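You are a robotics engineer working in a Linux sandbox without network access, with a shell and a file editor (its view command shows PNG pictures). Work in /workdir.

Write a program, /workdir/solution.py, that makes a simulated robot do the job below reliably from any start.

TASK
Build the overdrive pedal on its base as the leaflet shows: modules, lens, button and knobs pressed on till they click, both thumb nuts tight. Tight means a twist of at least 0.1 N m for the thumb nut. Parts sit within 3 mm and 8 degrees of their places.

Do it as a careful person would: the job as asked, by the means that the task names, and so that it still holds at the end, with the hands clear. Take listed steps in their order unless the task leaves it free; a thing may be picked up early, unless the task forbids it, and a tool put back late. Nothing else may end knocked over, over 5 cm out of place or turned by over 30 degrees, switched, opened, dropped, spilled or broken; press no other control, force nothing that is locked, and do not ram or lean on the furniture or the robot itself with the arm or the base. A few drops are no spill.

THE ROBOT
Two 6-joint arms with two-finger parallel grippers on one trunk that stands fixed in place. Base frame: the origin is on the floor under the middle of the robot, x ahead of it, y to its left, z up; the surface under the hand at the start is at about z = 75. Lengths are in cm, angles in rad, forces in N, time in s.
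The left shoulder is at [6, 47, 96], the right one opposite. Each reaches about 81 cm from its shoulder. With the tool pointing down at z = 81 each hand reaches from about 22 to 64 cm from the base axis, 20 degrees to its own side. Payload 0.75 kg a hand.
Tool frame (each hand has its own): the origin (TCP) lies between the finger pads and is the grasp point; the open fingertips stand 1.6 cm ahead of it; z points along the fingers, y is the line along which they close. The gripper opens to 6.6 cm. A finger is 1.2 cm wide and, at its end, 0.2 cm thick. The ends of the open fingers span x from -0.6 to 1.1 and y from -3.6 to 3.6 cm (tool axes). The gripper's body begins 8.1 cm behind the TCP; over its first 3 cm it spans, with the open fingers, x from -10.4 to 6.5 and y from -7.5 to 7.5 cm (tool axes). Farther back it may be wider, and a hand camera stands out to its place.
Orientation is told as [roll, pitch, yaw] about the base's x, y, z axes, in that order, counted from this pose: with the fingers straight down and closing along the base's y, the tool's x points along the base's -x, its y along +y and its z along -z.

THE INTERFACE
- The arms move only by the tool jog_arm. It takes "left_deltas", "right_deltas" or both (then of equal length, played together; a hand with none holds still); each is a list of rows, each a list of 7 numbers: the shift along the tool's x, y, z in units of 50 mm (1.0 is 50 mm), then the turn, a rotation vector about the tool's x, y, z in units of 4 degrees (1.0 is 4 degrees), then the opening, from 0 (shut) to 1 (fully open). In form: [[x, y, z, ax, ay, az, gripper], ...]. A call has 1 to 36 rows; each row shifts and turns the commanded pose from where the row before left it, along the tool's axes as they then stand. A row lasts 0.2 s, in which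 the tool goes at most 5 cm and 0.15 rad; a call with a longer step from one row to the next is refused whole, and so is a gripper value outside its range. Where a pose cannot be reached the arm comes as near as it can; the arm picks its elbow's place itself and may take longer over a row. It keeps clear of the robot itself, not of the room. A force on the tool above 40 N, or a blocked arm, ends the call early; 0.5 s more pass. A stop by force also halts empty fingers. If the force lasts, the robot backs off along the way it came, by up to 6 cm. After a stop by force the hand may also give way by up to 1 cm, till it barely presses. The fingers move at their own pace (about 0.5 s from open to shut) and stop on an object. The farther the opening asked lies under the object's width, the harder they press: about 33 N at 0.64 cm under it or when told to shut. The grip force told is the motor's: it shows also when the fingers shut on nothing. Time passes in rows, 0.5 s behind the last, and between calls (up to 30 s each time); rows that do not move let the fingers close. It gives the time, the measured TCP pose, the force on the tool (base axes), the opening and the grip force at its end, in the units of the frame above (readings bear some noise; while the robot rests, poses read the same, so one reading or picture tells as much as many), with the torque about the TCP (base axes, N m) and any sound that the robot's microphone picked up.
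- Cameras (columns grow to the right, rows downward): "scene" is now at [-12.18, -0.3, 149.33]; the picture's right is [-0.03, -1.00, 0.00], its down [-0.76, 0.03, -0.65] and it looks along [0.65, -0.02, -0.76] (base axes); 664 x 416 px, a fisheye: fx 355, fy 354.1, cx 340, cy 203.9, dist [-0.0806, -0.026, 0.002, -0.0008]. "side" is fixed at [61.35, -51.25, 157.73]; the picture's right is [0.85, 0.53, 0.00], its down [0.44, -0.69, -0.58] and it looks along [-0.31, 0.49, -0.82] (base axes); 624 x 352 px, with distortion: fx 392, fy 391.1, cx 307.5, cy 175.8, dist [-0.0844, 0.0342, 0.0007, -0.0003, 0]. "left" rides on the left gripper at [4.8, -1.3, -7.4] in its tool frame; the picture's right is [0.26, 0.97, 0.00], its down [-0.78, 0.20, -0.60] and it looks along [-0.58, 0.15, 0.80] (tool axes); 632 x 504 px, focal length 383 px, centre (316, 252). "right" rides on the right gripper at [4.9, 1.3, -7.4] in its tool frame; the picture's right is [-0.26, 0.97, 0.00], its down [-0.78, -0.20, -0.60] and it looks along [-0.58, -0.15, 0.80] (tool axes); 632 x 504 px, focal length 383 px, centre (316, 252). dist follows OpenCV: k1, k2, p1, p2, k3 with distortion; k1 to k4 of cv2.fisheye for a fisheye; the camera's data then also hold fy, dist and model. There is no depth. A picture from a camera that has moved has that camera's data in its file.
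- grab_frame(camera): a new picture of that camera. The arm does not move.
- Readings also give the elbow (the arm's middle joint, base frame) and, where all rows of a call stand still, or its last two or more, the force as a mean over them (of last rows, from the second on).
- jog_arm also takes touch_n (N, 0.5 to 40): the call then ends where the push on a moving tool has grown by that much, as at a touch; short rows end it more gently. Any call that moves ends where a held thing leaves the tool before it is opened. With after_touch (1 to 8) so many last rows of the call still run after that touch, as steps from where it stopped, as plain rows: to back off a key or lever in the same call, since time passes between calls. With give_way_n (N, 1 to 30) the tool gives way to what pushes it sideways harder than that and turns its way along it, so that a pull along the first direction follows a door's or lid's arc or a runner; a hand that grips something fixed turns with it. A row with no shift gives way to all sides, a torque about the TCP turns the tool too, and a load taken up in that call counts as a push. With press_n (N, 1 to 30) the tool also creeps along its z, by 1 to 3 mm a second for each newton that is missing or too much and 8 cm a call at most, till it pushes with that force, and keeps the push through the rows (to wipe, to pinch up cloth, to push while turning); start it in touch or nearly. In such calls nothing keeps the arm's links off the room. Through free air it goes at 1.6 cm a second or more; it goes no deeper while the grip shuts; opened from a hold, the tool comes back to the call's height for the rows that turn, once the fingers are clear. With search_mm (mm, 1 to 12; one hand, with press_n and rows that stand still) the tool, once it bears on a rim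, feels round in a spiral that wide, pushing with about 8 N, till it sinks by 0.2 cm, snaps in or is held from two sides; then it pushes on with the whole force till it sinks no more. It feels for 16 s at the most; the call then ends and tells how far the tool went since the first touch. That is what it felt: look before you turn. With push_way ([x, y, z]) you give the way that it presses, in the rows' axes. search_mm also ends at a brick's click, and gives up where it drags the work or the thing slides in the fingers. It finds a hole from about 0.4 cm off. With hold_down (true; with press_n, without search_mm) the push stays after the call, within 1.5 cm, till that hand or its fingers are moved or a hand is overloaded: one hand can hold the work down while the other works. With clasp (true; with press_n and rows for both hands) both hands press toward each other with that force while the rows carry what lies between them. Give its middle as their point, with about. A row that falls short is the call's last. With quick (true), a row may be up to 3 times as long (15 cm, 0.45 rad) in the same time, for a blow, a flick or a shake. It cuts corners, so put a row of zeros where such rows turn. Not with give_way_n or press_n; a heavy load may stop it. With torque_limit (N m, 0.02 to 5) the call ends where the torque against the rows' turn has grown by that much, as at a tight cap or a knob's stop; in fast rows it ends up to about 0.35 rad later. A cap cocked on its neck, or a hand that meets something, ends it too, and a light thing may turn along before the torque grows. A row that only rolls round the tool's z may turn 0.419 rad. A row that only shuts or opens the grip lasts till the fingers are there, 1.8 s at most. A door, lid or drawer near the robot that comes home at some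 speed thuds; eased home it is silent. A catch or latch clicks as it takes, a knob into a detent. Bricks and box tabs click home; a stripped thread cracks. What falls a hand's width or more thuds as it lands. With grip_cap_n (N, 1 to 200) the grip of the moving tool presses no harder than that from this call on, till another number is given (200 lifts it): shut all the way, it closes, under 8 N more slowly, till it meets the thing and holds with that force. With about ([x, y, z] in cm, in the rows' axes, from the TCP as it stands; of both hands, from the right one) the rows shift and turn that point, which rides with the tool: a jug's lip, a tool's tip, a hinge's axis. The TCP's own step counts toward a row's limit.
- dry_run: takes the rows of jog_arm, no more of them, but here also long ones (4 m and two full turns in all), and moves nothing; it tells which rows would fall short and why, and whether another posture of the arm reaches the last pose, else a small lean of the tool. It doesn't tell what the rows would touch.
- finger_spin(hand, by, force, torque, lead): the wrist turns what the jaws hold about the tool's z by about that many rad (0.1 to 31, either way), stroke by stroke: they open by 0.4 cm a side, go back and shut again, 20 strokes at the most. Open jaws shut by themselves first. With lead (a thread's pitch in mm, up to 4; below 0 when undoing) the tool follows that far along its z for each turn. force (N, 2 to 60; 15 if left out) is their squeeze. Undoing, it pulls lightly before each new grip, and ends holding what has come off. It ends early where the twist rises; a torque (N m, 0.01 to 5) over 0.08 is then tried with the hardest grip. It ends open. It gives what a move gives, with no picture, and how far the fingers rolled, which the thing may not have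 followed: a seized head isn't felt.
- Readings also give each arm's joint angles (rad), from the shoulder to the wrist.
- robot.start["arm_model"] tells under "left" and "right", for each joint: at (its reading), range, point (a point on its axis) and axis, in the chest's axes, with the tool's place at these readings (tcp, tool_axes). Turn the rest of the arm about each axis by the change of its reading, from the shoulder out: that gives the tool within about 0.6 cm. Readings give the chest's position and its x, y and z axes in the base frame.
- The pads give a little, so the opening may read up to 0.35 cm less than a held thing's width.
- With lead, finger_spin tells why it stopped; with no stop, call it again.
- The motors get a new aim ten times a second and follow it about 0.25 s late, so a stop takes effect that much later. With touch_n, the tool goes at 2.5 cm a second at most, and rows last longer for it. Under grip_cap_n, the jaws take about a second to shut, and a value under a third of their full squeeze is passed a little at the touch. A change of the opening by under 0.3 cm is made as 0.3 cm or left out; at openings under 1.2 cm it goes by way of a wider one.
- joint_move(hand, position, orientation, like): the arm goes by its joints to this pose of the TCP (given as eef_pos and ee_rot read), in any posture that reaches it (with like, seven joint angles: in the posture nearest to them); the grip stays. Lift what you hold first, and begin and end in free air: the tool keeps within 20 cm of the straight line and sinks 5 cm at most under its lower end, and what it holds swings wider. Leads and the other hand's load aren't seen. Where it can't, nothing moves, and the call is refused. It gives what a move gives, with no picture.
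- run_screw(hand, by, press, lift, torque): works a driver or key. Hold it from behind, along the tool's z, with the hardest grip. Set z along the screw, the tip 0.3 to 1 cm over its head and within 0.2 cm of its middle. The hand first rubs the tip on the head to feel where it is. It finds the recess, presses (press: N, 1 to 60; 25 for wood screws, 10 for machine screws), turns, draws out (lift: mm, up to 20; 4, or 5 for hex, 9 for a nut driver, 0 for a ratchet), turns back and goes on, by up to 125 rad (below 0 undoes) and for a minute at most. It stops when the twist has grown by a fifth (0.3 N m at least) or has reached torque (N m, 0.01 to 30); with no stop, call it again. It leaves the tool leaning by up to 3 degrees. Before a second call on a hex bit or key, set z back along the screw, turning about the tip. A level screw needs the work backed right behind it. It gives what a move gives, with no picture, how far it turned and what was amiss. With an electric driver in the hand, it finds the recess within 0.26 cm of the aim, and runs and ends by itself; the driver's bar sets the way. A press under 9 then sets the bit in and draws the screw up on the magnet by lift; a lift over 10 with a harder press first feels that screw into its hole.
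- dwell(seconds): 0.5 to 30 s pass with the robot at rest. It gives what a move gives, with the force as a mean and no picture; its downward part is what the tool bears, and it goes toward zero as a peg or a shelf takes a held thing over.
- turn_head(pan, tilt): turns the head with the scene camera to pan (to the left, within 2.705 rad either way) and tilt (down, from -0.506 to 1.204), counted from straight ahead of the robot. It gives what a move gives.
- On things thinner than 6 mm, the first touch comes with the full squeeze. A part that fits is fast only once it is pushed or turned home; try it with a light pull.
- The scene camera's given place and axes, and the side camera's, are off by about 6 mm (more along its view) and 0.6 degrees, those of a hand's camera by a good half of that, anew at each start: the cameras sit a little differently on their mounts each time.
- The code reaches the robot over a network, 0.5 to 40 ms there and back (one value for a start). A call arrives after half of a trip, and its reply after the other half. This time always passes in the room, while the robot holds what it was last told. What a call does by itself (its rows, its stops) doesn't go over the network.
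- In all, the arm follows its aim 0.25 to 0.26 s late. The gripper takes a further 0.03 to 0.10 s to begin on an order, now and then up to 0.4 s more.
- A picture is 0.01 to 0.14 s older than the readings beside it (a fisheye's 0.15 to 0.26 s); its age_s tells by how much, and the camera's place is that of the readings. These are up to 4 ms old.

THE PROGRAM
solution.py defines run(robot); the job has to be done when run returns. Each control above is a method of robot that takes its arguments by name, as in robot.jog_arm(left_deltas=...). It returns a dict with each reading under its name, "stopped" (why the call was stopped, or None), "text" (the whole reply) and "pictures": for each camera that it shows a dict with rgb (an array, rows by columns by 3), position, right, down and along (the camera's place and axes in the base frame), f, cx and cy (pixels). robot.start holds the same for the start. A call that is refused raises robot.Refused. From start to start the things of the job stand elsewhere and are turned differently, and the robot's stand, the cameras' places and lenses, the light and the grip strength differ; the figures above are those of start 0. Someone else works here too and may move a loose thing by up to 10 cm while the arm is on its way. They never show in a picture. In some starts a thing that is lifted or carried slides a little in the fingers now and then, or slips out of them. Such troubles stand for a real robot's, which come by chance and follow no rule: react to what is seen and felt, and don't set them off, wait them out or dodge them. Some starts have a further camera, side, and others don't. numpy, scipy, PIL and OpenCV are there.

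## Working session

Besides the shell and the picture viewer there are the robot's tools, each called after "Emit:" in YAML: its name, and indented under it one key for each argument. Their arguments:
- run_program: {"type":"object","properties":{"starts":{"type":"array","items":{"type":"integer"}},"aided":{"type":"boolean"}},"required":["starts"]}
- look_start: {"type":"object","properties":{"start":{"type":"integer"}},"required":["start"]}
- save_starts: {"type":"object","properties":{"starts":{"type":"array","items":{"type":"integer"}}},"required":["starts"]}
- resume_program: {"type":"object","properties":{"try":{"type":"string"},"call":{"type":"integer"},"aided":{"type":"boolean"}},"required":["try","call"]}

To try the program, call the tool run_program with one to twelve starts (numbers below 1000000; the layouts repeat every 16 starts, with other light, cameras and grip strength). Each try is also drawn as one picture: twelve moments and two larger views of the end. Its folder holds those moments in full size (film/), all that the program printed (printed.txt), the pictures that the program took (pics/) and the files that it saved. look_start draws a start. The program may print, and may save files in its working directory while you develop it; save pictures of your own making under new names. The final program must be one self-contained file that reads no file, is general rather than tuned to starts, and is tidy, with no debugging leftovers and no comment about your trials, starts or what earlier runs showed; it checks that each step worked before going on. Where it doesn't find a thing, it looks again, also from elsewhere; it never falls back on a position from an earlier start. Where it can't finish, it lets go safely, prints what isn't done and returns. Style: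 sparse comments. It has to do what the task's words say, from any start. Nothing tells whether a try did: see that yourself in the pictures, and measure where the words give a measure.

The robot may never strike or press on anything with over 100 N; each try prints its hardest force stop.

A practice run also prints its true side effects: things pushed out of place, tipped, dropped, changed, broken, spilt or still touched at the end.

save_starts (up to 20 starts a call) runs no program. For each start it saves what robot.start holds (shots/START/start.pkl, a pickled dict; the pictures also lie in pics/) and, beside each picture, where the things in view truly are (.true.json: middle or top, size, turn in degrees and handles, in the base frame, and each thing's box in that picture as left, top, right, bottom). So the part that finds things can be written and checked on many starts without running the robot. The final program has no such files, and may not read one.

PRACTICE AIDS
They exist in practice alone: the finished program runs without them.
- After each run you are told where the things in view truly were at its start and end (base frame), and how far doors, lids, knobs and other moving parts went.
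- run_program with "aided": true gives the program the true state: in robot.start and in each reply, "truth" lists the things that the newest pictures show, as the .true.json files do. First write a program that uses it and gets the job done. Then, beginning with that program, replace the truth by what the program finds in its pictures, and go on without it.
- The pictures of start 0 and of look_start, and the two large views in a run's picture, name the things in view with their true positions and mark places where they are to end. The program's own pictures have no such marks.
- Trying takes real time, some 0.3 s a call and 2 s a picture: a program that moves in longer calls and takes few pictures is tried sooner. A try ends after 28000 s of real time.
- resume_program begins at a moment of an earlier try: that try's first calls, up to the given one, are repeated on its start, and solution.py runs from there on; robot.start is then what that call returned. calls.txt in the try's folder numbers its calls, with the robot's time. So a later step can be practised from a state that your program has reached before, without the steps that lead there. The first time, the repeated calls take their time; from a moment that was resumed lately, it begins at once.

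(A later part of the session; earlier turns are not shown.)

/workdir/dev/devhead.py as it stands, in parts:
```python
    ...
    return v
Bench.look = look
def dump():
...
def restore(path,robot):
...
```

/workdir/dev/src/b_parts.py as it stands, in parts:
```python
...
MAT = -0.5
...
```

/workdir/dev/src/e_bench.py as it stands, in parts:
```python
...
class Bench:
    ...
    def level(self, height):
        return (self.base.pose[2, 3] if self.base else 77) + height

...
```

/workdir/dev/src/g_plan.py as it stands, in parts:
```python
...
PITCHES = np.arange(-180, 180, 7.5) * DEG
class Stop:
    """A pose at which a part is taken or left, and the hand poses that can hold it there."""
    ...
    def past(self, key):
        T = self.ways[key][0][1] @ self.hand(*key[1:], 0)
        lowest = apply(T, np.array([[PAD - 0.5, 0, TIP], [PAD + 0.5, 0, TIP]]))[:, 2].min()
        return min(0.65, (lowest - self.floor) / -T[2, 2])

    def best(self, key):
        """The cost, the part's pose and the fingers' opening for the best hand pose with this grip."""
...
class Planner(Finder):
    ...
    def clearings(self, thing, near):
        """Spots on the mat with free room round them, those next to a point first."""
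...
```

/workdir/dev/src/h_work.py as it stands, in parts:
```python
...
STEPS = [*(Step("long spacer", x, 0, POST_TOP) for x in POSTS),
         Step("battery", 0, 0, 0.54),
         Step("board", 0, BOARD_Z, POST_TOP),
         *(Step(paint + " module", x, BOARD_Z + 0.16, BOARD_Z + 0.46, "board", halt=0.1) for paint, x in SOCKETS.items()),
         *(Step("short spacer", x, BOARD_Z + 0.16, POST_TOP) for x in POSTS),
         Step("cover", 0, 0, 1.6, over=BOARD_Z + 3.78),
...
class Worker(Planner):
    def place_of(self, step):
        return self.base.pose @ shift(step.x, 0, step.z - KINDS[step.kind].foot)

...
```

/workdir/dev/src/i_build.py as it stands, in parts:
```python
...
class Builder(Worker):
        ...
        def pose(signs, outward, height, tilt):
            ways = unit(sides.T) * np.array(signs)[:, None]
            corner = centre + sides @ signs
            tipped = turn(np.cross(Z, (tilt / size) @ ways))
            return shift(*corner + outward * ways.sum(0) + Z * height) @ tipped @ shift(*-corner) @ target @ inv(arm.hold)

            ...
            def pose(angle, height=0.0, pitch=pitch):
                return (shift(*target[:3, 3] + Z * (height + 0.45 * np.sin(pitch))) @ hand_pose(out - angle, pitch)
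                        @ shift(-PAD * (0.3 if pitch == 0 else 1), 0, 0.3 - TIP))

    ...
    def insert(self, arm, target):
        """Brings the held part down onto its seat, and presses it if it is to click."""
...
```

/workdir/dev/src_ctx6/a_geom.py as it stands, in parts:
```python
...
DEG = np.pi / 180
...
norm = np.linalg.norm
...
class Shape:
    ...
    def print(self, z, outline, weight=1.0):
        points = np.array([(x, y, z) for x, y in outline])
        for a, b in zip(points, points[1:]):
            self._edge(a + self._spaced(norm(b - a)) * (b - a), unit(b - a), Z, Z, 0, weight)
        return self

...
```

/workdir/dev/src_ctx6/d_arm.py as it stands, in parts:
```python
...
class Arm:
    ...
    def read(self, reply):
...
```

```bash
cd /workdir && cat dev/src/i_build.py
```

```text
# ---------------------------------------------------------------- putting parts in their places

# where to try next, in cm from the measured place, when a part does not go in
TRIALS = [np.zeros(3)] * 4 + [r * np.array([np.cos(a), np.sin(a), 0])
                              for r, n, first in ((0.08, 4, 0), (0.15, 6, 0.5)) for a in first + np.arange(n) * 2 * np.pi / n]
LEANS = np.array([0, 15, 20, 25, 30, 35, 40]) * DEG


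class Builder(Worker):
    def watch(self, arm, target):
        """Brings the free hand's camera to where it sees the held part and its place from the side."""
        watcher, thing, ranks = self.other(arm), arm.held, []
        pose = shift(0, 0, self.step.entry) @ target
        centre, hand = apply(pose, thing.shape.middle) - Z, pose @ inv(arm.hold)
        ray = unit(centre - (hand @ arm.mount)[:3, 3])
        pedal = np.vstack([apply(t.pose, t.shape.points[::7]) for t in self.fixed()])
        for yaw, pitch, distance in itertools.product(np.arange(-40, 141, 15) * DEG, (20 * DEG, 35 * DEG), (17, 21, 26)):
            T = self.viewpoint(watcher, centre, distance, hand_pose(-watcher.side * yaw, pitch), 25 * DEG)
            if watcher.reaches(T, 57.5):
                eye = T @ watcher.mount
                screens = [(shape, inv(eye) @ P, 0.2) for shape, P in watcher.pieces(T, 6.6)[1:] + arm.pieces(hand, arm.width)]
                view = View(np.zeros((504, 632, 3)), 383, np.array([316, 252]), eye, screens, None)
                part = view.shows(apply(inv(eye) @ pose, thing.shape.points[::5]), self.in_way(view, [thing])).mean()
                across = norm(np.cross(ray, unit(centre - eye[:3, 3])))
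                ranks.append((part * view.shows(apply(inv(eye), pedal)).mean() * across / distance, T))
        for rank, T in sorted(ranks, key=lambda rank: -rank[0]):
            here, gaps = arm.q, []
            for arm.q in (arm.joints(target @ inv(arm.hold)), here):
                gaps.append(self.between(watcher, T, 6.6))
            if min(gaps) >= 0.5 and self.room(watcher, T, 6.6) >= 1.5 and (path := self.route(watcher, T, 6.6)):
                watcher.opening, watcher.trim, watcher.anchored = 6.6, np.eye(4), False
                if not watcher.follow(path):
                    log('  watcher at', T[:3, 3], np.arctan2(-T[1, 0], -T[0, 0]) / DEG, -np.arcsin(T[2, 0]) / DEG, rank * 100)
                    return watcher
        return None

    def locate(self, arm, loose=1.0):
        """Measures where the held part is on what is to carry it, from both hands' pictures."""
        thing, fixed = arm.held, self.fixed()
        arms = [arm, self.watcher] if self.watcher else [arm]
        views = [self.look(a) for a in arms]
        bodies = [(NEST, self.base.pose, "nest"), (PLATE, self.base.pose, "base")] + [
            (t.shape, t.pose, t.kind if t.sort.big else t.step.carrier) for t in fixed if t.step]
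        free = sorted({owner for _, _, owner in bodies} - {self.step.carrier})
        play, pedal = np.array([0.04, 0.04, 0.02, 0.01, 0.002, 0.003]), inv(self.base.pose)

        def cameras(x):
            return [self.base.pose @ inv(twist(doubt @ y)) @ pedal @ view.pose
                    for view, doubt, y in zip(views, doubts, x[6:].reshape(-1, 6))]

        def place(x):
            eyes = cameras(x)
            moves = {owner: self.base.pose @ twist(y * play) @ pedal for owner, y in zip(free, x.reshape(-1, 6)[1 + len(arms):])}
            poses = [eyes[0] @ inv(arm.mount) @ nudge(arm.hold, x[:6] * slack)]
            poses += [moves.get(owner, np.eye(4)) @ pose for _, pose, owner in bodies]
            return [back @ pose for back in map(inv, eyes) for pose in poses]

        terms = [(view, shape) for view in views for shape in [thing.shape] + [body[0] for body in bodies]]
        for again in (False, True):
            doubts = [np.linalg.cholesky(self.calibration.doubt(a)) for a in arms]
            slack = np.array([0.05, 0.015, 0.04, 0.003, 0.01, 0.003]) * (4 if again else loose)
            fit = Fit(terms, place, np.ones(6 * (1 + len(arms) + len(free))), (10, 6, 4, 3) if loose > 1 else (8, 4, 3),
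                      hiding=lambda view: self.in_way(view, fixed + [thing]), faith=0.4)
            before = thing.pose
            arm.hold = nudge(arm.hold, fit.x[:6] * slack)
            for a, view, eye in zip(arms, views, cameras(fit.x)):
                self.trim(a, eye)
                view.pose = eye
            log('  locate', np.round(fit.support[::len(bodies) + 1], 2), np.round(fit.seen[::len(bodies) + 1]), np.average(fit.support, weights=fit.seen), np.round(np.reshape(fit.seen, (len(arms), -1))[:, 1:].sum(1)),
                'moved', gap(before, thing.pose)[:3] * 10, 'hold', fit.x[:6] * slack * np.repeat((10, 1 / DEG), 3))
            support, seen = fit.support[::len(bodies) + 1], fit.seen[::len(bodies) + 1]
            if again or sum(seen) < 12 or np.average(support, weights=seen) > 0.5:
                return
            self.regauge(arm, views)

    def pecks(self, arm, target, entry):
        """Tries to lower the held part over its pins, allowing for earlier misses; yields whenever it is past their tips."""
        thing, lead = arm.held, np.zeros(6)
        spots = np.array([(x, 0, 0) for x in POSTS]) * thing.sort.big
        aside = 0.18 * unit(np.cross(Z, target[:3, 3] - arm.shoulder))
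        for n, trial in enumerate(TRIALS):
            goal = shift(*trial + Z * entry) @ target
            T = nudge(goal, lead) @ inv(arm.hold)
            way = [shift(0, 0, max((apply(goal, spots) - apply(thing.pose, spots))[:, 2].max() + 0.5, 0)) @ arm.tool(),
                   shift(*aside + Z * 0.65) @ T, *(shift(0, 0, height) @ T for height in (0.45, 0.2, -0.4))]
            arm.follow([arm.joints(P) for P in way], 0.12, free=False)
            self.locate(arm)
            log('   PECK', trial[:2] * 10, lead[[0, 1, 5]] * (10, 10, 1 / DEG), gap(shift(0, 0, entry) @ target, thing.pose) * np.repeat((10, 1 / DEG), 3), where(thing), arm.force)
            lead -= np.clip(gap(goal, thing.pose), -0.4, 0.4) * (1, 1, 0, 0, 0, thing.sort.big) * max(0.9 / (1 + 0.6 * n), 0.4)
            if (apply(thing.pose, spots) - apply(target, spots))[:, 2].max() < entry - 0.12:
                yield

    def tucks(self, arm, target, entry):
        """Tries to set a box into its frame: one corner goes in first and is drawn to the walls, then the box is levelled."""
        thing = arm.held
        size, centre = thing.sort.size[:2], target[:3, 3] + Z * thing.sort.foot
        sides = target[:3, :2] * size / 2

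        def pose(signs, outward, height, tilt):
            ways = unit(sides.T) * np.array(signs)[:, None]
            corner = centre + sides @ signs
            tipped = turn(np.cross(Z, (tilt / size) @ ways))
            return shift(*corner + outward * ways.sum(0) + Z * height) @ tipped @ shift(*-corner) @ target @ inv(arm.hold)

        corners = [signs for signs in itertools.product((1, -1), repeat=2) if arm.reaches(pose(signs, 0, entry, 0.3), 59.5)]
        corners.sort(key=lambda signs: arm.stretch(pose(signs, 0, entry, 0.3)))
        for signs, draw in zip((corners[:1] * 2 + corners) * 2, itertools.cycle((0.16, 0.1, 0.22))):
            if (low := target[2, 3] + entry + 0.4 - thing.pose[2, 3]) > 0:
                arm.line(shift(0, 0, low) @ arm.tool(), 0.3, free=False)
            arm.line(pose(signs, -0.15, entry + 0.4, 0.3), 0.5)
            self.locate(arm)
            log('   above', gap(pose(signs, -0.15, entry + 0.4, 0.3), arm.tool()) * np.repeat((10, 1 / DEG), 3), where(thing), signs)
            dip = pose(signs, -0.15, entry - 0.22, 0.3)
            arm.line(dip, 0.15, free=False)
            log('   dip', gap(dip, arm.tool())[:3] * 10, arm.force)
            level = entry - 0.22 + np.clip(gap(arm.tool(), dip)[2], -0.2, 0.1)
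            way = [(-0.1, level, 0.3), (draw, level, 0.3),
                   *((draw, level - 0.1, tilt) for tilt in (0.25, 0.2, 0.15, 0.1, 0.05, 0)), (0.08, level - 0.2, 0)]
            arm.follow([arm.joints(pose(signs, *point)) for point in way], 0.15, free=False)
            self.locate(arm)
            log('   TUCK', gap(shift(0, 0, entry) @ target, thing.pose) * np.repeat((10, 1 / DEG), 3), where(thing), arm.force)
            if thing.pose[2, 3] - target[2, 3] < entry - 0.05 and lean(inv(target) @ thing.pose) < 0.12 / size.max() + 0.03:
                yield

    def lower(self, arm, target, height):
        """Lets the held part down along its guides, to a height over its place; where it sticks, it is eased to and fro."""
        inward = unit((arm.shoulder - target[:3, 3]) * (1, 1, 0))
        for ease in (0.04, 0.16, 0.28, -0.06, 0.1):
            T = shift(*inward * ease + Z * height) @ target @ inv(arm.hold)
            left = gap(T, arm.tool())[2]
            if ease != 0.04:
                arm.line(shift(0, 0, left + 0.3) @ T, 0.25, free=False)
            while left > 0.12:
                before, goal = left, max(left - 0.8, -0.05)
                arm.line(shift(0, 0, goal) @ T, 0.25, free=False)
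                left = gap(T, arm.tool())[2]
                log('   lower', ease, gap(target, arm.held.pose) * np.repeat((10, 1 / DEG), 3), arm.force)
                if left - goal > 0.6 * (before - goal) or arm.force[2] > 7:
                    break
            if left < 0.25:
                return

    def press(self, arm, most):
        """Pushes down harder and harder, till something clicks."""
        force, gain, before = 0, 1.2, arm.tool()
        for goal in (most / 3, most * 2 / 3, most * 0.87, most):
            if not arm.clicked and before[2, 3] - arm.tool()[2, 3] < 0.7:
                forces = np.linspace(force, goal / gain, 4)
                force = forces[-1]
                stopped = arm.push([*forces[1:], force])
                log('   push', force, gap(before, arm.tool()) * np.repeat((10, 1 / DEG), 3), arm.force, stopped, arm.clicked)
                if stopped:
                    break
                gain = np.clip((gain + arm.force[2] / force) / 2, 0.8, 1.6) if goal > 13 else gain
        arm.relax()

    def thumb(self, arm, thing):
        """Presses on a part's top with the shut fingertips."""
        T = arm.tool()
        tip = np.array([PAD - np.clip(T[2, 0] * 4, -0.4, 0.4), 0, TIP])
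        T = shift(*thing.centre + Z * thing.sort.size[2] / 2 - apply(T, tip)) @ T
        arm.grip(0)
        arm.settle(shift(0, 0, 0.4) @ T, 0.1, 3)
        arm.line(shift(0, 0, -0.1) @ T, 0.15, free=False)
        self.press(arm, 35)
        arm.line(shift(0, 0, 2) @ T, 0.7)

    def stance(self, arm, target):
        """How far the hand can turn each way round a nut, its pose as a function of that turn, and its pitch."""
        out, best = np.arctan2(*(target[:3, 3] - arm.shoulder)[1::-1]), (0, None, 0)
        for pitch in LEANS:
            def pose(angle, height=0.0, pitch=pitch):
                return (shift(*target[:3, 3] + Z * (height + 0.45 * np.sin(pitch))) @ hand_pose(out - angle, pitch)
                        @ shift(-PAD * (0.3 if pitch == 0 else 1), 0, 0.3 - TIP))

            span = 0
            while span < 2.5 and all(arm.reaches(pose(a, 0.5), 58.5 if pitch else 59.2) for a in (span + 0.1, -span - 0.1)):
                span += 0.1
            best = max(best, (span, pose, pitch), key=lambda stance: stance[0])
            if span > 1.15:
                break
        if best[0] < 0.3:
            raise Trouble("a nut is out of reach")
        return best

    def screw(self, thing):
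        """Runs a nut down its post, stroke by stroke, till it is tight."""
        arm = min(self.arms, key=lambda arm: norm(arm.shoulder - thing.centre))
        span, pose, pitch = self.stance(arm, thing.pose)
        log('   stance', span, pitch / DEG)

        def swing(first, last, height, pace, **options):
            if pitch:
                return arm.follow([arm.joints(pose(a, height)) for a in np.linspace(first, last, 12)[1:]], 4 * pace, False, **options)
            return arm.roll(last - first, pace, **options)

        def stroke(reach, pace, torque):
            nonlocal angle, turned
            height = max(0.5 - 0.013 * turned, 0)
            swing(angle, -reach, height, 0.4)
            arm.settle(pose(-reach, height), 0.15, 3)
            start = arm.tool()
            arm.grip(0)
            caught = -0.3 < arm.width - 1.67 < 0.15
            if caught and not pitch and turned < 12:
                arm.push([4, 7])
            stopped = caught and swing(-reach, reach, height - 0.2, pace, torque_limit=torque)
            angle = reach if caught and not stopped else wrap(-gap(start, arm.tool())[5] - reach)
            turned += angle + reach
            log('   stroke', turned, stopped, gap(pose(-reach, height), start)[:3] * 10, gap(pose(angle, height), arm.tool())[:3] * 10, arm.force, arm.torque, (arm.aim - arm.q)[5] * 1e3, arm.width, where(thing))
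            arm.grip(2.6)
            if not caught:
                arm.line(shift(0, 0, 2.5) @ arm.tool(), 1.0)
                self.verify(thing, thing.step, [arm], height)
                raise Trouble("a nut was not caught")
            return stopped

        self.park(self.other(arm))
        self.travel(arm, pose(0, 2), 2.6)
        self.anchor(arm, self.look(arm), False)
        arm.line(pose(0, 0.5), 0.5)
        angle = turned = 0
        while turned < 11 * 2 * np.pi:
            if stroke(span, 0.25, 0.09):
                stroke(0.25, 0.04, 0.2)
                if stroke(0.3, 0.04, 0.11):
                    arm.line(shift(0, 0, 2.5) @ arm.tool(), 1.0)
                    return
        raise Trouble("a nut did not get tight")

    def insert(self, arm, target):
        """Brings the held part down onto its seat, and presses it if it is to click."""
        step, thing = self.step, arm.held
        self.locate(arm, 3)
        for height in (step.rise - 0.7, step.entry + 1.0) if step.kind == "cover" else (step.entry + 0.5,):
            log('   near', gap(target, thing.pose) * np.repeat((10, 1 / DEG), 3), where(thing))
            arm.line(shift(0, 0, height) @ target @ inv(arm.hold), 0.3)
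            self.locate(arm)
        for _ in (self.pecks if thing.sort.round or thing.sort.big else self.tucks)(arm, target, step.entry):
            self.lower(arm, target, step.halt)
            self.locate(arm)
            log('   down', gap(target, thing.pose) * np.repeat((10, 1 / DEG), 3), where(thing), arm.force)
            if step.clicks and thing.pose[2, 3] - target[2, 3] < step.halt + 0.3:
                self.press(arm, 28)
                if arm.clicked:
                    return
                self.locate(arm, 3)
                log('   pressed', gap(target, thing.pose) * np.repeat((10, 1 / DEG), 3), where(thing), arm.force)
            if thing.pose[2, 3] - target[2, 3] < min(step.halt + 0.25, step.entry - 0.07):
                return
        raise Trouble(f"the {thing.kind} did not go in")

    def verify(self, thing, step, arms, height):
        """Makes sure that a part which was let go of sits in its place."""
        views, target, thing.step = [], thing.pose, None
        for arm in arms:
            view = self.look(arm)
            self.anchor(arm, view, False)
            views.append(view.around(thing.centre, thing.shape.radius + 1.5))
        halted = shift(0, 0, height) @ target
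        sigma = [0.15, 0.15, 0.25, 0.03, 0.03, 1e-4 if thing.sort.round else 0.03]
        pose, score = self.refit(thing.shape, halted, views, sigma, (8, 4, 3), thing)
        off = norm(apply(pose, thing.shape.points) - apply(halted, thing.shape.points), axis=1).max()
        log('   verify', score, off * 10, gap(halted, pose) * np.repeat((10, 1 / DEG), 3), [v.doubt for v in views], where(thing))
        if score < 0.35:
            raise Lost(thing)
        if off > 0.35 + step.halt:
            thing.pose = pose
            raise Trouble(f"the {thing.kind} is not in its place")
        thing.step = step

    def mount(self, step, move):
        arm, target = move.arm, move.target
        thing, arm.clicked = arm.held, False
        self.trying = arm, target @ inv(move.hold)
        self.travel(arm, shift(0, 0, step.rise) @ target @ inv(arm.hold))
        self.watcher = self.watch(arm, target)
        self.insert(arm, target)
        height = thing.pose[2, 3] - target[2, 3]
        self.let_go(arm, move.release, max(step.rise, 2.2))
        thing.pose = target
        if step.clicks and not arm.clicked and (height > 0.12 or not thing.sort.flips):
            self.thumb(arm, thing)
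        if step.clicks and not arm.clicked:
            if "module" in thing.kind:
                thing.sort, thing.pose = thing.sort.oriented, self.place_of(step) @ turn(X * np.pi)
            self.trying = None
            raise Trouble(f"the {thing.kind} did not click")
        if step.clicks:
            thing.step = step
        else:
            self.verify(thing, step, [a for a in (arm, self.watcher) if a], step.halt)
        log('   DONE', thing.kind, where(thing))

    def recover(self, trouble):
        """Gets the hands free and clear, and finds what has gone missing."""
        for arm in self.arms:
            if arm.held:
                move = self.move
                if self.on_pedal(arm.held.pose) and (low := move.target[2, 3] + self.step.rise - arm.held.pose[2, 3]) > 0:
                    arm.line(shift(0, 0, low) @ arm.tool(), 0.5, free=False)
                self.set_down(arm, *((move.target, move.release) if self.on_pedal(move.source) else (move.source, move.opening)))
            elif self.room(arm, arm.tool(), arm.width) < 1:
                self.let_go(arm, max(arm.opening, arm.width), 3)
        if isinstance(trouble, Lost):
            self.seek(trouble.thing)

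    def carry_out(self, step):
        self.step, trouble = step, None
        for _ in range(10):
            try:
                if trouble:
                    self.recover(trouble)
                for thing in self.things:
                    if thing.pose is None:
                        self.seek(thing)
                if not any(thing.step is step for thing in self.things):
                    self.mount(step, self.fetch(step))
                if step.kind == "nut":
                    self.screw(next(thing for thing in self.things if thing.step is step))
                return
            except (Trouble, self.robot.Refused, ArithmeticError, ValueError) as new:
                log('TROUBLE', new, '' if isinstance(new, Trouble) else traceback.format_exc())
                trouble = new
                if self.trying and not isinstance(new, Lost):
                    self.failed.append(self.trying)
                self.trying = None
        raise trouble
```

```bash
cd /workdir && dev/S 036 | cut -c1-1500; echo; cat runs/036_start23/log.txt | cut -c1-200 | sed 's/  */ /g'; ls runs/036_start23 | head -50
```

```text
== 036_start19
0: p0; 1: lf p1 ease6; 2: lf p2 reg1; 3: rf p1 v0.85/2.28; 4: lf p2 ease3; 5: rs rs lf ls ls lf p2 |the red module did not click ; 6: rs lf p1; 7: rf p1; 8: lf p3 ease3; 9: ls rf p3; 10: lf p1; 11: rf p1 str10; 12: rf p1 str10; 13: rf p3; 14: rf p2; 15: rf p3; 16: rf p2; 17: rf p2; 
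  END [2600  
== 036_start20
0: p0; 1: lf p2 ease7; 
  END       |no grip reaches the long spacer  |no grip reaches the long spacer  |no grip reaches the long spacer  |no grip reaches the long spacer  |no grip reaches the long spacer  |no grip reaches the long spacer  |no grip reaches the long spacer  |no grip reaches the long spacer  |no grip reaches the long spacer  |no grip reaches the long spacer 
== 036_start22
0: p0; 1: lf lf p1 |the long spacer went missing ; 2: lf p2 ease5; 3: rs lf p1; 4: lf p2 ease4; 
  END   rs ls lf ls  |the red module did not click  |no free way for the left arm  |no free way for the left arm  |no free way for the left arm  |no free way for the left arm  |no free way for the left arm  |no free way for the left arm  |no free way for the left arm  |no free way for the left arm  |no free way for the left arm 
== 036_start23

  END   
== 036_start24
0: p0; 1: lf p2; 2: lf p1; 3: rf p1; 4: rf p2; 5: rs ls lf p2; 6: rs ls lf p2; 7: rs rf rs rs rf p3 |the blue module did not click ; 8: lf p2; 9: rf p1 ease3; 10: lf p1; 11: rf p1 str10; 12: rf p1 str10; 13: rf p2; 14: rf p5; 15: rf p2; 16: rf p5; 17: rf p2; 
  END [2702  
== 036_start28
0: p0; 1: lf p2; 2: lf p2 ease4; 3: rs lf ls lf p1 |the battery went missing ; 4: lf p2; 5: rs ls lf ls ls lf p2 |the red module did not click ; 6: rs ls lf ls ls lf p2 |the yellow module did not click ; 7: rs lf p1 reg2; 8: ls ls lf p1; 9: lf p2 reg1 ease5; 10: lf p1; 11: rs lf p1 str10; 12: rf p1 str20; 13: rf p2; 14: rs lf p1; 15: rs lf p3 reg1; 16: rs lf p3; 17: rf p2 reg1; 
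  END [3692  

[20 c12 p4] mount left [ 0.13 -0.03 -0.58 0. -0. 0. ] [0.85 0.86 0.87 0.91 0.91 0.92] [-0.14 -0.09]
[22 c14 p5] glance left True 0 [0.8] [291.] [-12.6 1.21 -7.62 0.26 2.52 -1.05]
[26 c16 p6] glance left True 0 [0.85] [420.] [-2.83 -3.16 -0.82 -0.71 -0.18 1.19]
[29 c18 p7] glance left True 0 [0.85] [342.] [-0.98 6.28 -4.39 0.31 0.51 1.29]
[32 c20 p8] glance left True 5 [0.85] [347.] [-0.3 -0.23 0.41 -0.1 0.08 0.04]
[37 c22 p9] glance left True 0 [0.82] [259.] [ 0.25 3.06 1.83 0.36 -0. 0.11]
[40 c24 p10] glance left True 0 [0.76] [343.] [ 0.15 -0.08 0.49 -0.04 -0.2 -0.14]
[43 c26 p11] glance left True 0 [0.8] [328.] [-0.07 0.8 0.32 0.05 -0.1 -0.26]
[45 c28 p12] glance left True 0 [0.85] [287.] [ 0.15 -0.84 0.53 0.07 0.09 0.08]
[50 c30 p13] glance left True 5 [0.82] [291.] [-0.42 0.2 -0.78 -0.07 -0.05 -0.03]
[61 c40 p16] mount right [ 0.38 0.44 0.04 -0. 0. 0. ] [0.73 0.86 0.81 0.89 0.89 0.91] [-0.18 -0.08]
[64 c42 p17] glance right True 15 [0.59] [277.] [ 26.86 -16.54 -19.54 -6.59 -0.58 -3.18]
[68 c44 p18] glance right False 0 [0.43] [432.] [ 0. 0. -0. 0. 0. 0.]
[72 c46 p19] glance right False 15 [0.43] [370.] [-0. 0. -0. 0. 0. 0.]
[75 c48 p20] glance right False 25 [0.47] [333.] [ 0. -0. 0. -0. 0. -0.]
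[81 c50 p21] glance right False 0 [0.5] [306.] [ 0. 0. -0. -0. 0. -0.]
[84 c52 p22] glance right False 20 [0.26] [367.] [ 0. 0. 0. 0. 0. -0.]
[88 c54 p23] glance right True 30 [0.86] [312.] [ 1.14 3.89 -15.47 1.16 -1.53 -0.46]
[91 c56 p24] glance right True 35 [0.85] [371.] [ 0.01 -1.78 -0.16 0.03 -0.08 -0.04]
[99 c58 p25] glance right True 5 [0.82] [494.] [-0.07 0.24 -0.64 -0.24 0.2 -0.68]
[102 c60 p26] glance right True 30 [0.87] [320.] [ 0.99 1.16 -0.82 0.06 0.01 -0.15]
[102 c60 p26] Traceback (most recent call last):
 File "solution.py", line 2087, in run
 try: f(robot)
 ~^^^^^^^
 File "solution.py", line 2104, in run
 b = Builder(Rec(robot)); b.survey(b.calibrate()); first = 0; checkpoint(b, '0')
 ~~~~~~~~~~~^^
 File "solution.py", line 1203, in calibrate
 raise Trouble(f"the {arm.name} camera could not be calibrated")
<run_path>.Trouble: the right camera could not be calibrated

calls.txt
film
film.png
im0000.png
im0001.png
im0002.png
im0003.png
im0004.png
im0005.png
im0006.png
im0007.png
im0008.png
im0009.png
im0010.png
im0011.png
im0012.png
im0013.png
im0014.png
im0015.png
im0016.png
im0017.png
im0018.png
im0019.png
im0020.png
im0021.png
im0022.png
im0023.png
im0024.png
im0025.png
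log.txt
moves.pkl
pics
printed.txt
shots.pkl
solution.py
```

```bash
cd /workdir && cat dev/v.py && cat dev/lib.py && python dev/v.py 036_start23 3 0.6 all 16 17 18 19 21 22
```

```text
import sys;sys.path.insert(0,'/workdir/dev')
from lib import *
# v.py run cols scale box(x0,y0,x1,y1 | all) idx... : pictures with the model as known after the next picture
S=load(sys.argv[1]);cols=int(sys.argv[2]);sc=float(sys.argv[3]);box=None if sys.argv[4]=='all' else [int(a) for a in sys.argv[4].split(',')];ims=[]
for a in sys.argv[5:]:
    i=int(a.rstrip('p'));s=S[i];v=shotview(s);n=S[min(i+1,len(S)-1)];back=inv(v.pose);items=[]
    held={k:h for arm,k,h in n['held'] if arm==s['arm']};mine=[k for arm,k,h in s['held'] if arm==s['arm']]
    for k,h in [(k,held.get(k,h)) for arm,k,h in s['held'] if arm==s['arm']]: items.append((SHAPES[k],inv(s['mount'])@h))
    tcp=(s['pose']@inv(s['mount']))[:3,3]
    for k,P in s['things']:
        if P is not None and (k=='base' or k in SHAPES) and not(k in mine and norm(P[:3,3]-tcp)<4.5): items.append((BASE if k=='base' else SHAPES[k],back@P))
    ims.append(label(draw(v,[] if a.endswith('p') else items,sc,box),i))
mont(ims,cols)
import os
os.environ["OMP_NUM_THREADS"]=os.environ["OPENBLAS_NUM_THREADS"]="1"
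import glob,pickle,os
_d=os.path.dirname(__file__)
for _f in sorted(glob.glob(_d+'/src/*.py')): exec(compile(open(_f).read(),_f,'exec'))
np.set_printoptions(precision=3,suppress=True,linewidth=220)
def rpy_(r): return turn(Z*r[2])@turn(Y*r[1])@turn(X*r[0])@np.diag([-1.,1,-1,1])
def toolpose(r,h): return shift(*r[h+'_eef_pos'])@rpy_(r[h+'_ee_rot'])
def campose(p): return axes_pose(p['position'],[p['right'],p['down'],p['along']])
def draw(view,items,s=2,box=None,rot=True):
    "items: (shape,T cam frame)"
    im=cv2.resize(view.rgb[...,::-1],None,fx=s,fy=s,interpolation=cv2.INTER_CUBIC)
    for sh,T in items:
        t=Trace(view,sh,T,[(a,b,0) for a,b in items if b is not T]).search(3)
        if not len(t.uv): continue
        tr=t.pull(T,1.5)[2]
        for u,w in zip((t.uv+.5)*s-.5,tr): cv2.circle(im,tuple(int(v*16) for v in u),10 if s<3 else 16,(0,255,0) if w>0.35 else (255,0,255),-1,cv2.LINE_AA,4)
    if box is not None:
        b=[int(v*s) for v in box];pad=cv2.copyMakeBorder(im,1000,1000,1000,1000,0);im=pad[b[1]+1000:b[1]+1000+int((box[3]-box[1])*s),b[0]+1000:b[0]+1000+int((box[2]-box[0])*s)]
    return cv2.rotate(im,cv2.ROTATE_180) if rot else im
def mont(ims,cols,out='/tmp/a.png'):
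    h=max(i.shape[0] for i in ims);w=max(i.shape[1] for i in ims)
    ims=[cv2.copyMakeBorder(i,0,h-i.shape[0],0,w-i.shape[1],0) for i in ims]
    while len(ims)%cols: ims.append(ims[0]*0)
    cv2.imwrite(out,np.vstack([np.hstack(ims[r:r+cols]) for r in range(0,len(ims),cols)]))
def label(im,t): im=np.ascontiguousarray(im);cv2.putText(im,str(t),(3,14),0,0.5,(0,255,255),1);return im
def mkview(pic,r,h):
    M=inv(campose(pic))@toolpose(r,h);w=r[h+'_grip_width']
    return View(pic['rgb'],383,np.array([315.5,251.5]),campose(pic),[(F[s],M@shift(0,s*w/2,0),.35) for s in(1,-1) for F in(FINGERS,KNUCKLES)],(lambda t:np.array([-.1,-.16]) if t is None else t)(mat_tint(pic['rgb'])))
def fill(view,shape,T,lab,val=None):
    for c,p in sorted(zip(shape.corners,shape.paints),key=lambda a:-norm(apply(T,a[0].mean(0)))-100*(np.ptp(a[0][:,0])>15)):
        q=apply(T,c);q=q[q[:,2]>1]
        if len(q)>2: cv2.fillConvexPoly(lab,cv2.convexHull(np.clip(view.pixel(q),-3000,3000).astype(np.int32)),p if val is None else val)
def truthpose(t):
    n=t['name'].split()[-1];n={'spacer':t['name']}.get(n,n);T=shift(*t['centre'])@turn(Z*t['yaw']*DEG)@turn(Y*t['tilt']*DEG)
    if n in('board','cover'): T[2,3]=t['foot_top_z'][0]
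    return n,T
def log(*a): print(*[round(float(x),2) if isinstance(x,(float,np.floating)) else x for x in a])
class Fake:
    "kinematic stand-in for offline checks"
    class Refused(Exception): pass
    def __init__(s,start): s.start=start
def load(run):
    f=glob.glob(f'/workdir/runs/{run if "start" in run else run+"*"}/shots.pkl')[0];S=pickle.load(open(f,'rb'))
    for i,s in enumerate(S): s['file']=os.path.dirname(f)+'/im%04d.png'%i
    return S
def shotview(s,old=False):
    mount=shift(-.19,0,.07)@s['mount'] if old else s['mount'];M=inv(mount)
    v=View((cv2.imdecode(s['png'],1) if 'png' in s else np.ascontiguousarray(cv2.imread(s['file'])[...,::-1])),383,np.array([315.5,251.5]),s.get('final',s['pose']),[(F[k],M@shift(0,k*s['width']/2,0),.1) for k in(1,-1) for F in(FINGERS,KNUCKLES)],s['balance'])
    v.anchored=not np.allclose(s.get('final',s['pose']),s['pose']);v.doubt=.05 if v.anchored else .15;return v
def survey(run):
    S=load(run);cal=pickle.load(open(glob.glob(f'/workdir/runs/{run}/cal.pkl')[0],'rb'))
    from types import SimpleNamespace as NS
    st=pickle.load(open('/workdir/shots/%d/start.pkl'%(int(run.split('start')[1])%16),'rb'));st.update(cal['start'])
    b=Planner(Fake(st));b.base=Thing('base',cal['base'],BASE);b.things=[b.base];V=[];truth={}
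    for i,s in enumerate(S):
        k=s['arm']=='right'
        for t in s['truth'] or []: truth[(t['name'],)+tuple(np.round(t['centre'][:2]))]=t
        if not np.allclose(s['mount'],cal['mounts'][k]): continue
        v=shotview(s,old=int(run[:3])<=12);v.i=i
        if v.anchored: v.pose=cal['base']@inv(s['things'][0][1])@v.pose if i+1>=len(S) else cal['base']@inv(S[i+1]['things'][0][1])@v.pose
        else: v.pose=b.arms[k].tool(s['q'],s['slack'],cal['errors'][k])@s['mount']
        V.append(v)
    real=shift(round((cal['base'][0,3]-2.7)/5)*5+2.7,round(cal['base'][1,3]/5)*5,76.33)@turn(-Z*90*DEG)
    return b,V,[(n,cal['base']@inv(real)@T) for n,T in map(truthpose,[t for t in truth.values() if 'yaw' in t and 'tilt' in t])]
```

View /tmp/a.png

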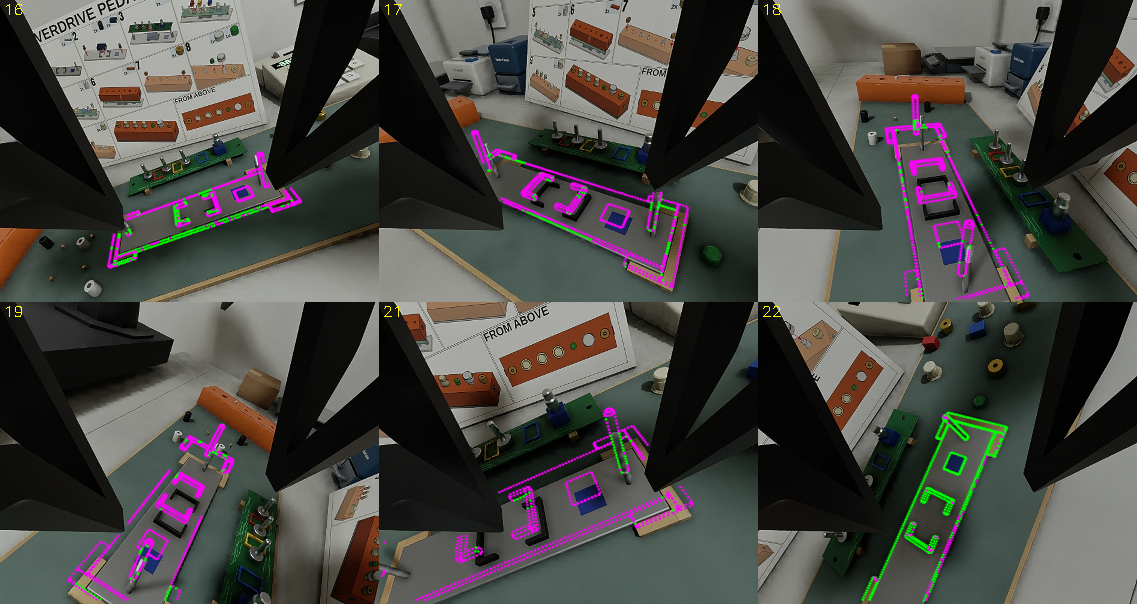

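```bash
cd /workdir && grep -h "glance" runs/03[46]*/log.txt | awk '{print $6, $8}' | tr -d '[]' | awk '{k=$1" "int($2*20)/20; c[k]++} END{for(k in c) print k, c[k]}' | sort; W=200 dev/L 036_start22 | tail -32; grep -h "found\|peg\|^.*mat " runs/036_start20/log.txt | cut -c1-120 | sed 's/  */ /g'
```

```text
False 0 61
False 0.1 1
False 0.25 2
False 0.35 1
False 0.4 4
False 0.45 4
False 0.5 1
False 0.55 1
False 0.75 1
True 0.5 1
True 0.55 3
True 0.65 3
True 0.7 17
True 0.75 54
True 0.8 102
True 0.85 74
True 0.9 2
[835 c374 p142] gauge red module 0.84 41.4 [ 0.23 -0.04 0.04 -0.01 -1.21 0.13] width 1.89
[835 c374 p142] TROUBLE no free way for the left arm 
[836 c374 p142] TROUBLE no free way for the left arm 
[837 c374 p142] TROUBLE no free way for the left arm 
[837 c374 p142] TROUBLE no free way for the left arm 
[838 c374 p142] TROUBLE no free way for the left arm 
[838 c374 p142] TROUBLE no free way for the left arm 
[839 c374 p142] TROUBLE no free way for the left arm 
[839 c374 p142] TROUBLE no free way for the left arm 
[840 c374 p142] TROUBLE no free way for the left arm 
[840 c374 p142] Traceback (most recent call last):
 File "solution.py", line 2087, in run
 try: f(robot)
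 ~^^^^^^^
 File "solution.py", line 2106, in run
 b.carry_out(STEPS[i])
 ~~~~~~~~~~~^^^^^^^^^^
 File "solution.py", line 2011, in carry_out
 raise trouble
 File "solution.py", line 1996, in carry_out
 self.recover(trouble)
 ~~~~~~~~~~~~^^^^^^^^^
 File "solution.py", line 1985, in recover
 self.set_down(arm, *((move.target, move.release) if self.on_pedal(move.source) else (move.source, move.opening)))
 ~~~~~~~~~~~~~^^^^^^^^^^^^^^^^^^^^^^^^^^^^^^^^^^^^^^^^^^^^^^^^^^^^^^^^^^^^^^^^^^^^^^^^^^^^^^^^^^^^^^^^^^^^^^^^^^^^
 File "solution.py", line 1659, in set_down
 self.travel(arm, shift(0, 0, 1.5) @ pose @ inv(arm.hold))
 ~~~~~~~~~~~^^^^^^^^^^^^^^^^^^^^^^^^^^^^^^^^^^^^^^^^^^^^^^
 File "solution.py", line 1050, in travel
 raise Trouble(f"no free way for the {arm.name} arm")
<run_path>.Trouble: no free way for the left arm

[152 c98 p45] mat -9.75 12.55 -45.75 46.15
[161 c98 p45] found cover 1.03 [59.17 33.57 75.96] [0. 0. 1.]
[161 c98 p45] found board 0.82 [57.13 4.43 76.93] [-0. -0. 1.]
[271 c98 p45] found short spacer 1.05 [41.97 24.38 76.72] [0. 0. 1.]
[271 c98 p45] found short spacer 1.03 [53.9 19.45 76.75] [-0. -0. 1.]
[271 c98 p45] found long spacer 1.02 [59.43 18.75 76.88] [ 0. -0. 1.]
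[271 c98 p45] found long spacer 1.01 [37.48 27.25 75.96] [0. 0. 1.]
[271 c98 p45] found yellow module 1.0 [ 57.55 -15.65 76.56] [-1. 0. -0.]
[271 c98 p45] found red module 1.0 [ 57.05 -24.7 76.53] [-1. -0. -0.]
[271 c98 p45] found nut 0.98 [ 47.37 -16.47 76.58] [ 0. -0. 1.]
[271 c98 p45] found nut 0.96 [ 47.43 -11.54 76.55] [-0. -0. 1.]
[271 c98 p45] found blue module 0.96 [56.43 -9.9 76.53] [-1. -0. -0.]
[271 c98 p45] found knob 0.94 [ 52.71 -11.55 76.85] [ 0. -0. 1.]
[271 c98 p45] found lens 0.93 [ 47.94 -27.47 76.47] [ 0. -0. 1.]
[271 c98 p45] found button 0.93 [ 48.72 -33.04 76.53] [ 0. -0. 1.]
[271 c98 p45] found knob 0.92 [ 52.66 -16.96 76.84] [ 0. -0. 1.]
[271 c98 p45] found knob 0.91 [ 52.59 -22.31 76.84] [ 0. -0. 1.]
[271 c98 p45] found battery 0.79 [ 40.8 -12.43 76.71] [-0. 0. 1.]
[272 c98 p45] peg [49.67 20.45 76.23]
[272 c98 p45] peg [44.9 25.48 76.23]
```

```bash
cd /workdir && cat dev/t_plan.py | head -30; cat dev/mk.sh; grep -n "glance" runs/03[46]*/log.txt | grep -E "True [0-9]+ \[0\.[56]|False [0-9]+ \[0\.[3-9]" | cut -c1-170 | sed 's/  */ /g'; W=220 dev/L 036_start22 | grep -n "move\|TROUBLE\|push\|down\|DONE" | tail -32 | head -24
```

```text
import sys,time;sys.path.insert(0,'/workdir/dev')
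from lib import *
import lib
src=open('/workdir/dev/devhead.py').read();exec(src[src.index('def describe'):src.index('VERBOSE=')],lib.__dict__)
for run in sys.argv[1:]:
    b,V,truth=survey(run);b.__class__=Worker;lib.VERBOSE=False;L=lib.log;lib.log=lambda *a:0;b.find_mat(V)
    f=f'/tmp/found_{run}.pkl'
    W=[Thing(k.name,None) for k in KINDS.values() for _ in range(k.count)];b.things+=W
    if not os.path.exists(f): b.find(W,V);pickle.dump([t.pose for t in W],open(f,'wb'))
    for t,P in zip(W,pickle.load(open(f,'rb'))): t.pose=P
    b.things.append(Thing('rails',W[1].pose,RAILS));print(run)
    for step in STEPS:
        goal=b.place_of(step);thing=min((t for t in b.things if t.kind==step[0] and not t.fitted),key=lambda t:norm(t.centre-goal[:3,3]))
        for _ in range(4):
            t0=time.time()
            try: m=b.plan(thing,goal,step[3]-step[2]+1.2)
            except Trouble as e: print(e);break
            print(f'{thing.kind[:8]:8} {m.arm.name[0]} {"final" if m.end.seated else "stage"} {m.cost:.1f}',lib.describe(m),f'{time.time()-t0:.1f}s');thing.pose=m.target
            if m.end.seated: break
        thing.pose=goal;thing.fitted=True
#!/bin/bash
cd /workdir; cat dev/src/*.py dev/devhead.py "$@" > solution.py; python -m py_compile solution.py && wc -l solution.py
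runs/034_start2/log.txt:29:[122 c79 p35] glance left True 20 [0.68] [138.] [ 1.3 -0.43 -1.46 -0.17 -0.02 -0.22]
runs/036_start20/log.txt:13:[68 c44 p18] glance right True 5 [0.52] [306.] [ -2.62 -19. -14.45 -4.82 0.26 2.81]
runs/036_start20/log.txt:14:[72 c46 p19] glance right False 0 [0.42] [440.] [ 0. 0. 0. 0. 0. -0.]
runs/036_start20/log.txt:25:[113 c68 p30] glance right False 0 [0.4] [3.] [ 0. 0. 0. 0. 0. -0.]
runs/036_start22/log.txt:13:[69 c45 p18] glance right False 15 [0.48] [285.] [-0. 0. -0. -0. 0. -0.]
runs/036_start22/log.txt:15:[77 c49 p20] glance right True 15 [0.57] [328.] [ 6.66 4.11 -16.11 -4.4 2.36 -3.97]
runs/036_start23/log.txt:12:[64 c42 p17] glance right True 15 [0.59] [277.] [ 26.86 -16.54 -19.54 -6.59 -0.58 -3.18]
runs/036_start23/log.txt:13:[68 c44 p18] glance right False 0 [0.43] [432.] [ 0. 0. -0. 0. 0. 0.]
runs/036_start23/log.txt:14:[72 c46 p19] glance right False 15 [0.43] [370.] [-0. 0. -0. 0. 0. 0.]
runs/036_start23/log.txt:15:[75 c48 p20] glance right False 25 [0.47] [333.] [ 0. -0. 0. -0. 0. -0.]
runs/036_start23/log.txt:16:[81 c50 p21] glance right False 0 [0.5] [306.] [ 0. 0. -0. -0. 0. -0.]
runs/036_start28/log.txt:7:[39 c24 p10] glance left True 0 [0.69] [314.] [ 0.44 0.18 0.34 0.03 -0.22 0.13]
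runs/036_start28/log.txt:13:[70 c45 p18] glance right False 15 [0.46] [344.] [ 0. 0. -0. -0. 0. -0.]
runs/036_start28/log.txt:14:[73 c47 p19] glance right False 0 [0.35] [379.] [-0. 0. 0. -0. -0. -0.]
runs/036_start28/log.txt:15:[77 c49 p20] glance right True 15 [0.59] [363.] [ -5.4 -0.89 -12.62 -0.73 2.13 1.71]
runs/036_start28/log.txt:17:[86 c53 p22] glance right False 0 [0.47] [344.] [ 0. 0. 0. -0. 0. -0.]
runs/036_start28/log.txt:34:[138 c87 p39] glance left False 0 [0.58] [10.] [ 0. 0. -0. -0. -0. -0.]
runs/036_start28/log.txt:38:[148 c95 p43] glance left True 20 [0.65] [137.] [ 0.11 -0.39 0.37 -0.03 -0.02 -0.08]
runs/036_start28/log.txt:136:[537 c201 p82] glance right False 0 [0.75] [30.] [ 0. 0. -0. -0. 0. 0.]
110:[609 c279 p112] DONE board ('T', [47.6, 10.0, 80.2], -90.0, 0)
112:[615 c279 p112] move red module right stage 0.15 (48.2,-15.5) yaw 34 pitch 7 st 50.2 -> (40.1,-0.4) yaw -0 pitch 8 st 56.3 w 2.0 open 3.2 hold [0.36 0. 1.3 ] ('T', [48.2, -15.8, 76.5], -144.0, 90)
119:[638 c293 p116] set down [-0.37 0.04 -0.35 -0.06 0.27 -0.08]
120:[645 c295 p116] move red module left stage 2.72 (39.2,-0.5) yaw 0 pitch 45 st 51.3 -> (39.2,13.4) yaw -120 pitch -45 st 53.0 w 2.0 open 3.2 hold [0.36 0. 1.58] ('T', [40.2, -0.6, 76.5], 10.0, 90)
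127:[681 c311 p120] set down [-0.46 1.76 -1.19 0.36 0.3 0.06]
128:[683 c313 p120] move red module left final 0.41 (39.8,14.1) yaw -120 pitch 0 st 47.2 -> (47.5,14.5) yaw -90 pitch 0 st 52.9 w 2.0 open 3.2 hold [0.36 0. 1.42] ('T', [40.1, 14.3, 76.6], -120.0, 180)
135:[707 c330 p125] locate [0.8 0.78] [43. 17.] 0.81 [585. 843.] moved [ 0.05 -0.72 -0.38] hold [ 0.15 0.06 -0.12 -0.14 0.82 0.06]
137:[711 c333 p127] locate [0.8 0.6] [42. 5.] 0.81 [563. 835.] moved [ 0.39 -0.09 0.62] hold [-0.01 -0.02 -0.06 -0.01 0.11 0.01]
138:[714 c336 p129] locate [0.83 0.66] [31. 10.] 0.79 [468. 805.] moved [-0.09 -0.03 -0.12] hold [-0.12 -0.02 -0.02 -0. 0.01 -0.01]
141:[738 c340 p131] locate [0.64 0.58] [36. 9.] 0.79 [548. 812.] moved [-0.66 0.26 0.05] hold [ 0.17 0.01 -0.04 -0.01 -0.03 0.02]
143:[745 c344 p133] locate [0.83 0.66] [34. 9.] 0.8 [461. 811.] moved [0.09 0.06 0. ] hold [-0.13 -0.06 -0.02 -0. -0.03 0.01]
146:[768 c348 p135] locate [0.6 0.08] [24. 0.] 0.79 [537. 795.] moved [ 0.5 -0.39 -0.15] hold [ 0.08 0. 0.06 -0. -0.02 0. ]
148:[772 c350 p137] locate [0.63 0.07] [24. 0.] 0.8 [536. 800.] moved [ 0.01 -0.02 -0.07] hold [ 0.03 -0. 0.04 -0. -0.01 0.01]
149:[772 c350 p137] down [ 0. -0.13 0.31 -0.28 -0.1 0.26] ('T', [47.7, 14.7, 79.2], -90.0, 178) [-4. 2.6 1. ]
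150:[777 c351 p137] push 7.78 [ 0.38 -0.28 -0.15 -0.11 -0.1 -0.06] [ 1.5 -2.3 10.6] False False
151:[781 c352 p137] push 15.56 [ 0.7 0.2 -0.61 0.02 -0.25 -0.12] [ 1.3 -1. 19. ] False False
152:[786 c353 p137] push 20.12 [ 0.66 0.15 -0.76 0.21 -0.35 -0.2 ] [ 0.8 -0.1 25.1] False False
153:[790 c354 p137] push 22.78 [ 0.54 -0.01 -0.82 0.58 -0.55 -0.28] [-2.2 0.9 26.5] False False
154:[795 c357 p139] locate [0.66 0.05] [25. 0.] 0.78 [532. 799.] moved [-0.54 -0.04 -0.09] hold [ 0.09 0.02 -0.21 -0.09 -0.09 0.16]
156:[799 c359 p139] TROUBLE the red module did not click 
157:[806 c359 p139] move red module left stage 4.31 (47.5,16.2) yaw 90 pitch -38 st 45.4 -> (40.5,20.1) yaw -120 pitch 52 st 44.8 w 2.0 open 3.2 hold [0.36 0. 1.75] ('T', [47.7, 14.7, 79.2], -90.0, 180)
163:[835 c374 p142] TROUBLE no free way for the left arm 
164:[836 c374 p142] TROUBLE no free way for the left arm 
165:[837 c374 p142] TROUBLE no free way for the left arm 
```

```bash
cd /workdir && cat > dev/off.py <<'EOF'
"offline: restore checkpoints against the current sources"
import sys;sys.path.insert(0,'/workdir/dev')
import lib
from lib import *
_src=open('/workdir/dev/devhead.py').read().replace('Bench.look = look','')
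_log=lib.log
exec(_src,lib.__dict__); lib.log=_log
import __main__
class _R:
    start={}
    class Refused(Exception): pass
def ck(run,n):
    sys.modules['<run_path>']=lib
    return lib.restore(glob.glob(f'/workdir/runs/{run}*/ck_{n}.pkl')[0],_R)[0]
def quiet(): lib.log=lambda *a:0
def loud(): lib.log=_log
describe=lib.describe
EOF
cat > /tmp/t1.py <<'EOF'
import sys;sys.path.insert(0,'/workdir/dev')
from off import *
b=ck('036_start20',1)
th=[t for t in b.things if t.kind=='long spacer' and not t.step][0]
step=STEPS[1];goal=b.place_of(step)
print(th.pose[:3,3],goal[:3,3],[a.shoulder for a in b.arms],b.mat.shape.low,b.mat.shape.high,b.mat.pose[:3,3])
start=Stop(b,th,th.pose,2.5);end=Stop(b,th,goal,step.rise,True)
for nm,s in (('start',start),('end',end)):
    print(nm,s.floor,[(k[0].name[0],k[1],round(PITCHES[k[2]]/DEG),round(s.best(k)[0],1),round(s.past(k),2)) for k in s.ways if s.best(k)[0]<1e9], len(s.ways))
print([(t.kind,t.pose[:3,3].round(1)) for t in b.things if norm(t.centre-th.centre)<15])
for y in (0,-19,19): print(b.clearings(th,np.array([b.base.pose[0,3]-7,y,b.level(MAT)]))[:3])
EOF
python /tmp/t1.py
```

```text
[37.48 27.25 75.96] [47.7  -5.04 77.38] [array([ 6.02, 47.  , 95.99]), array([  5.98, -47.  ,  95.99])] [[ -9.75 -45.75  -1.4 ]] [[12.55 46.15 -0.5 ]] [47.76  4.46 76.43]Traceback (most recent call last):
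  File "/tmp/t1.py", line 9, in <module>
    print(nm,s.floor,[(k[0].name[0],k[1],round(PITCHES[k[2]]/DEG),round(s.best(k)[0],1),round(s.past(k),2)) for k in s.ways if s.best(k)[0]<1e9], len(s.ways))
                                                                                                                               ~~~~~~^^^
  File "/workdir/dev/src/g_plan.py", line 56, in best
    free = self.bench.room(arm, shift(0, 0, height) @ T, opening, skip=skip, limit=room)
  File "/workdir/dev/src/e_bench.py", line 43, in room
    and norm(t.centre - T[:3, 3]) < t.shape.radius + 26]
             ^^^^^^^^
  File "/workdir/dev/src/e_bench.py", line 12, in centre
    return apply(self.pose, self.shape.middle)
                            ^^^^^^^^^^^^^^^^^
AttributeError: 'Shape' object has no attribute 'middle'
```

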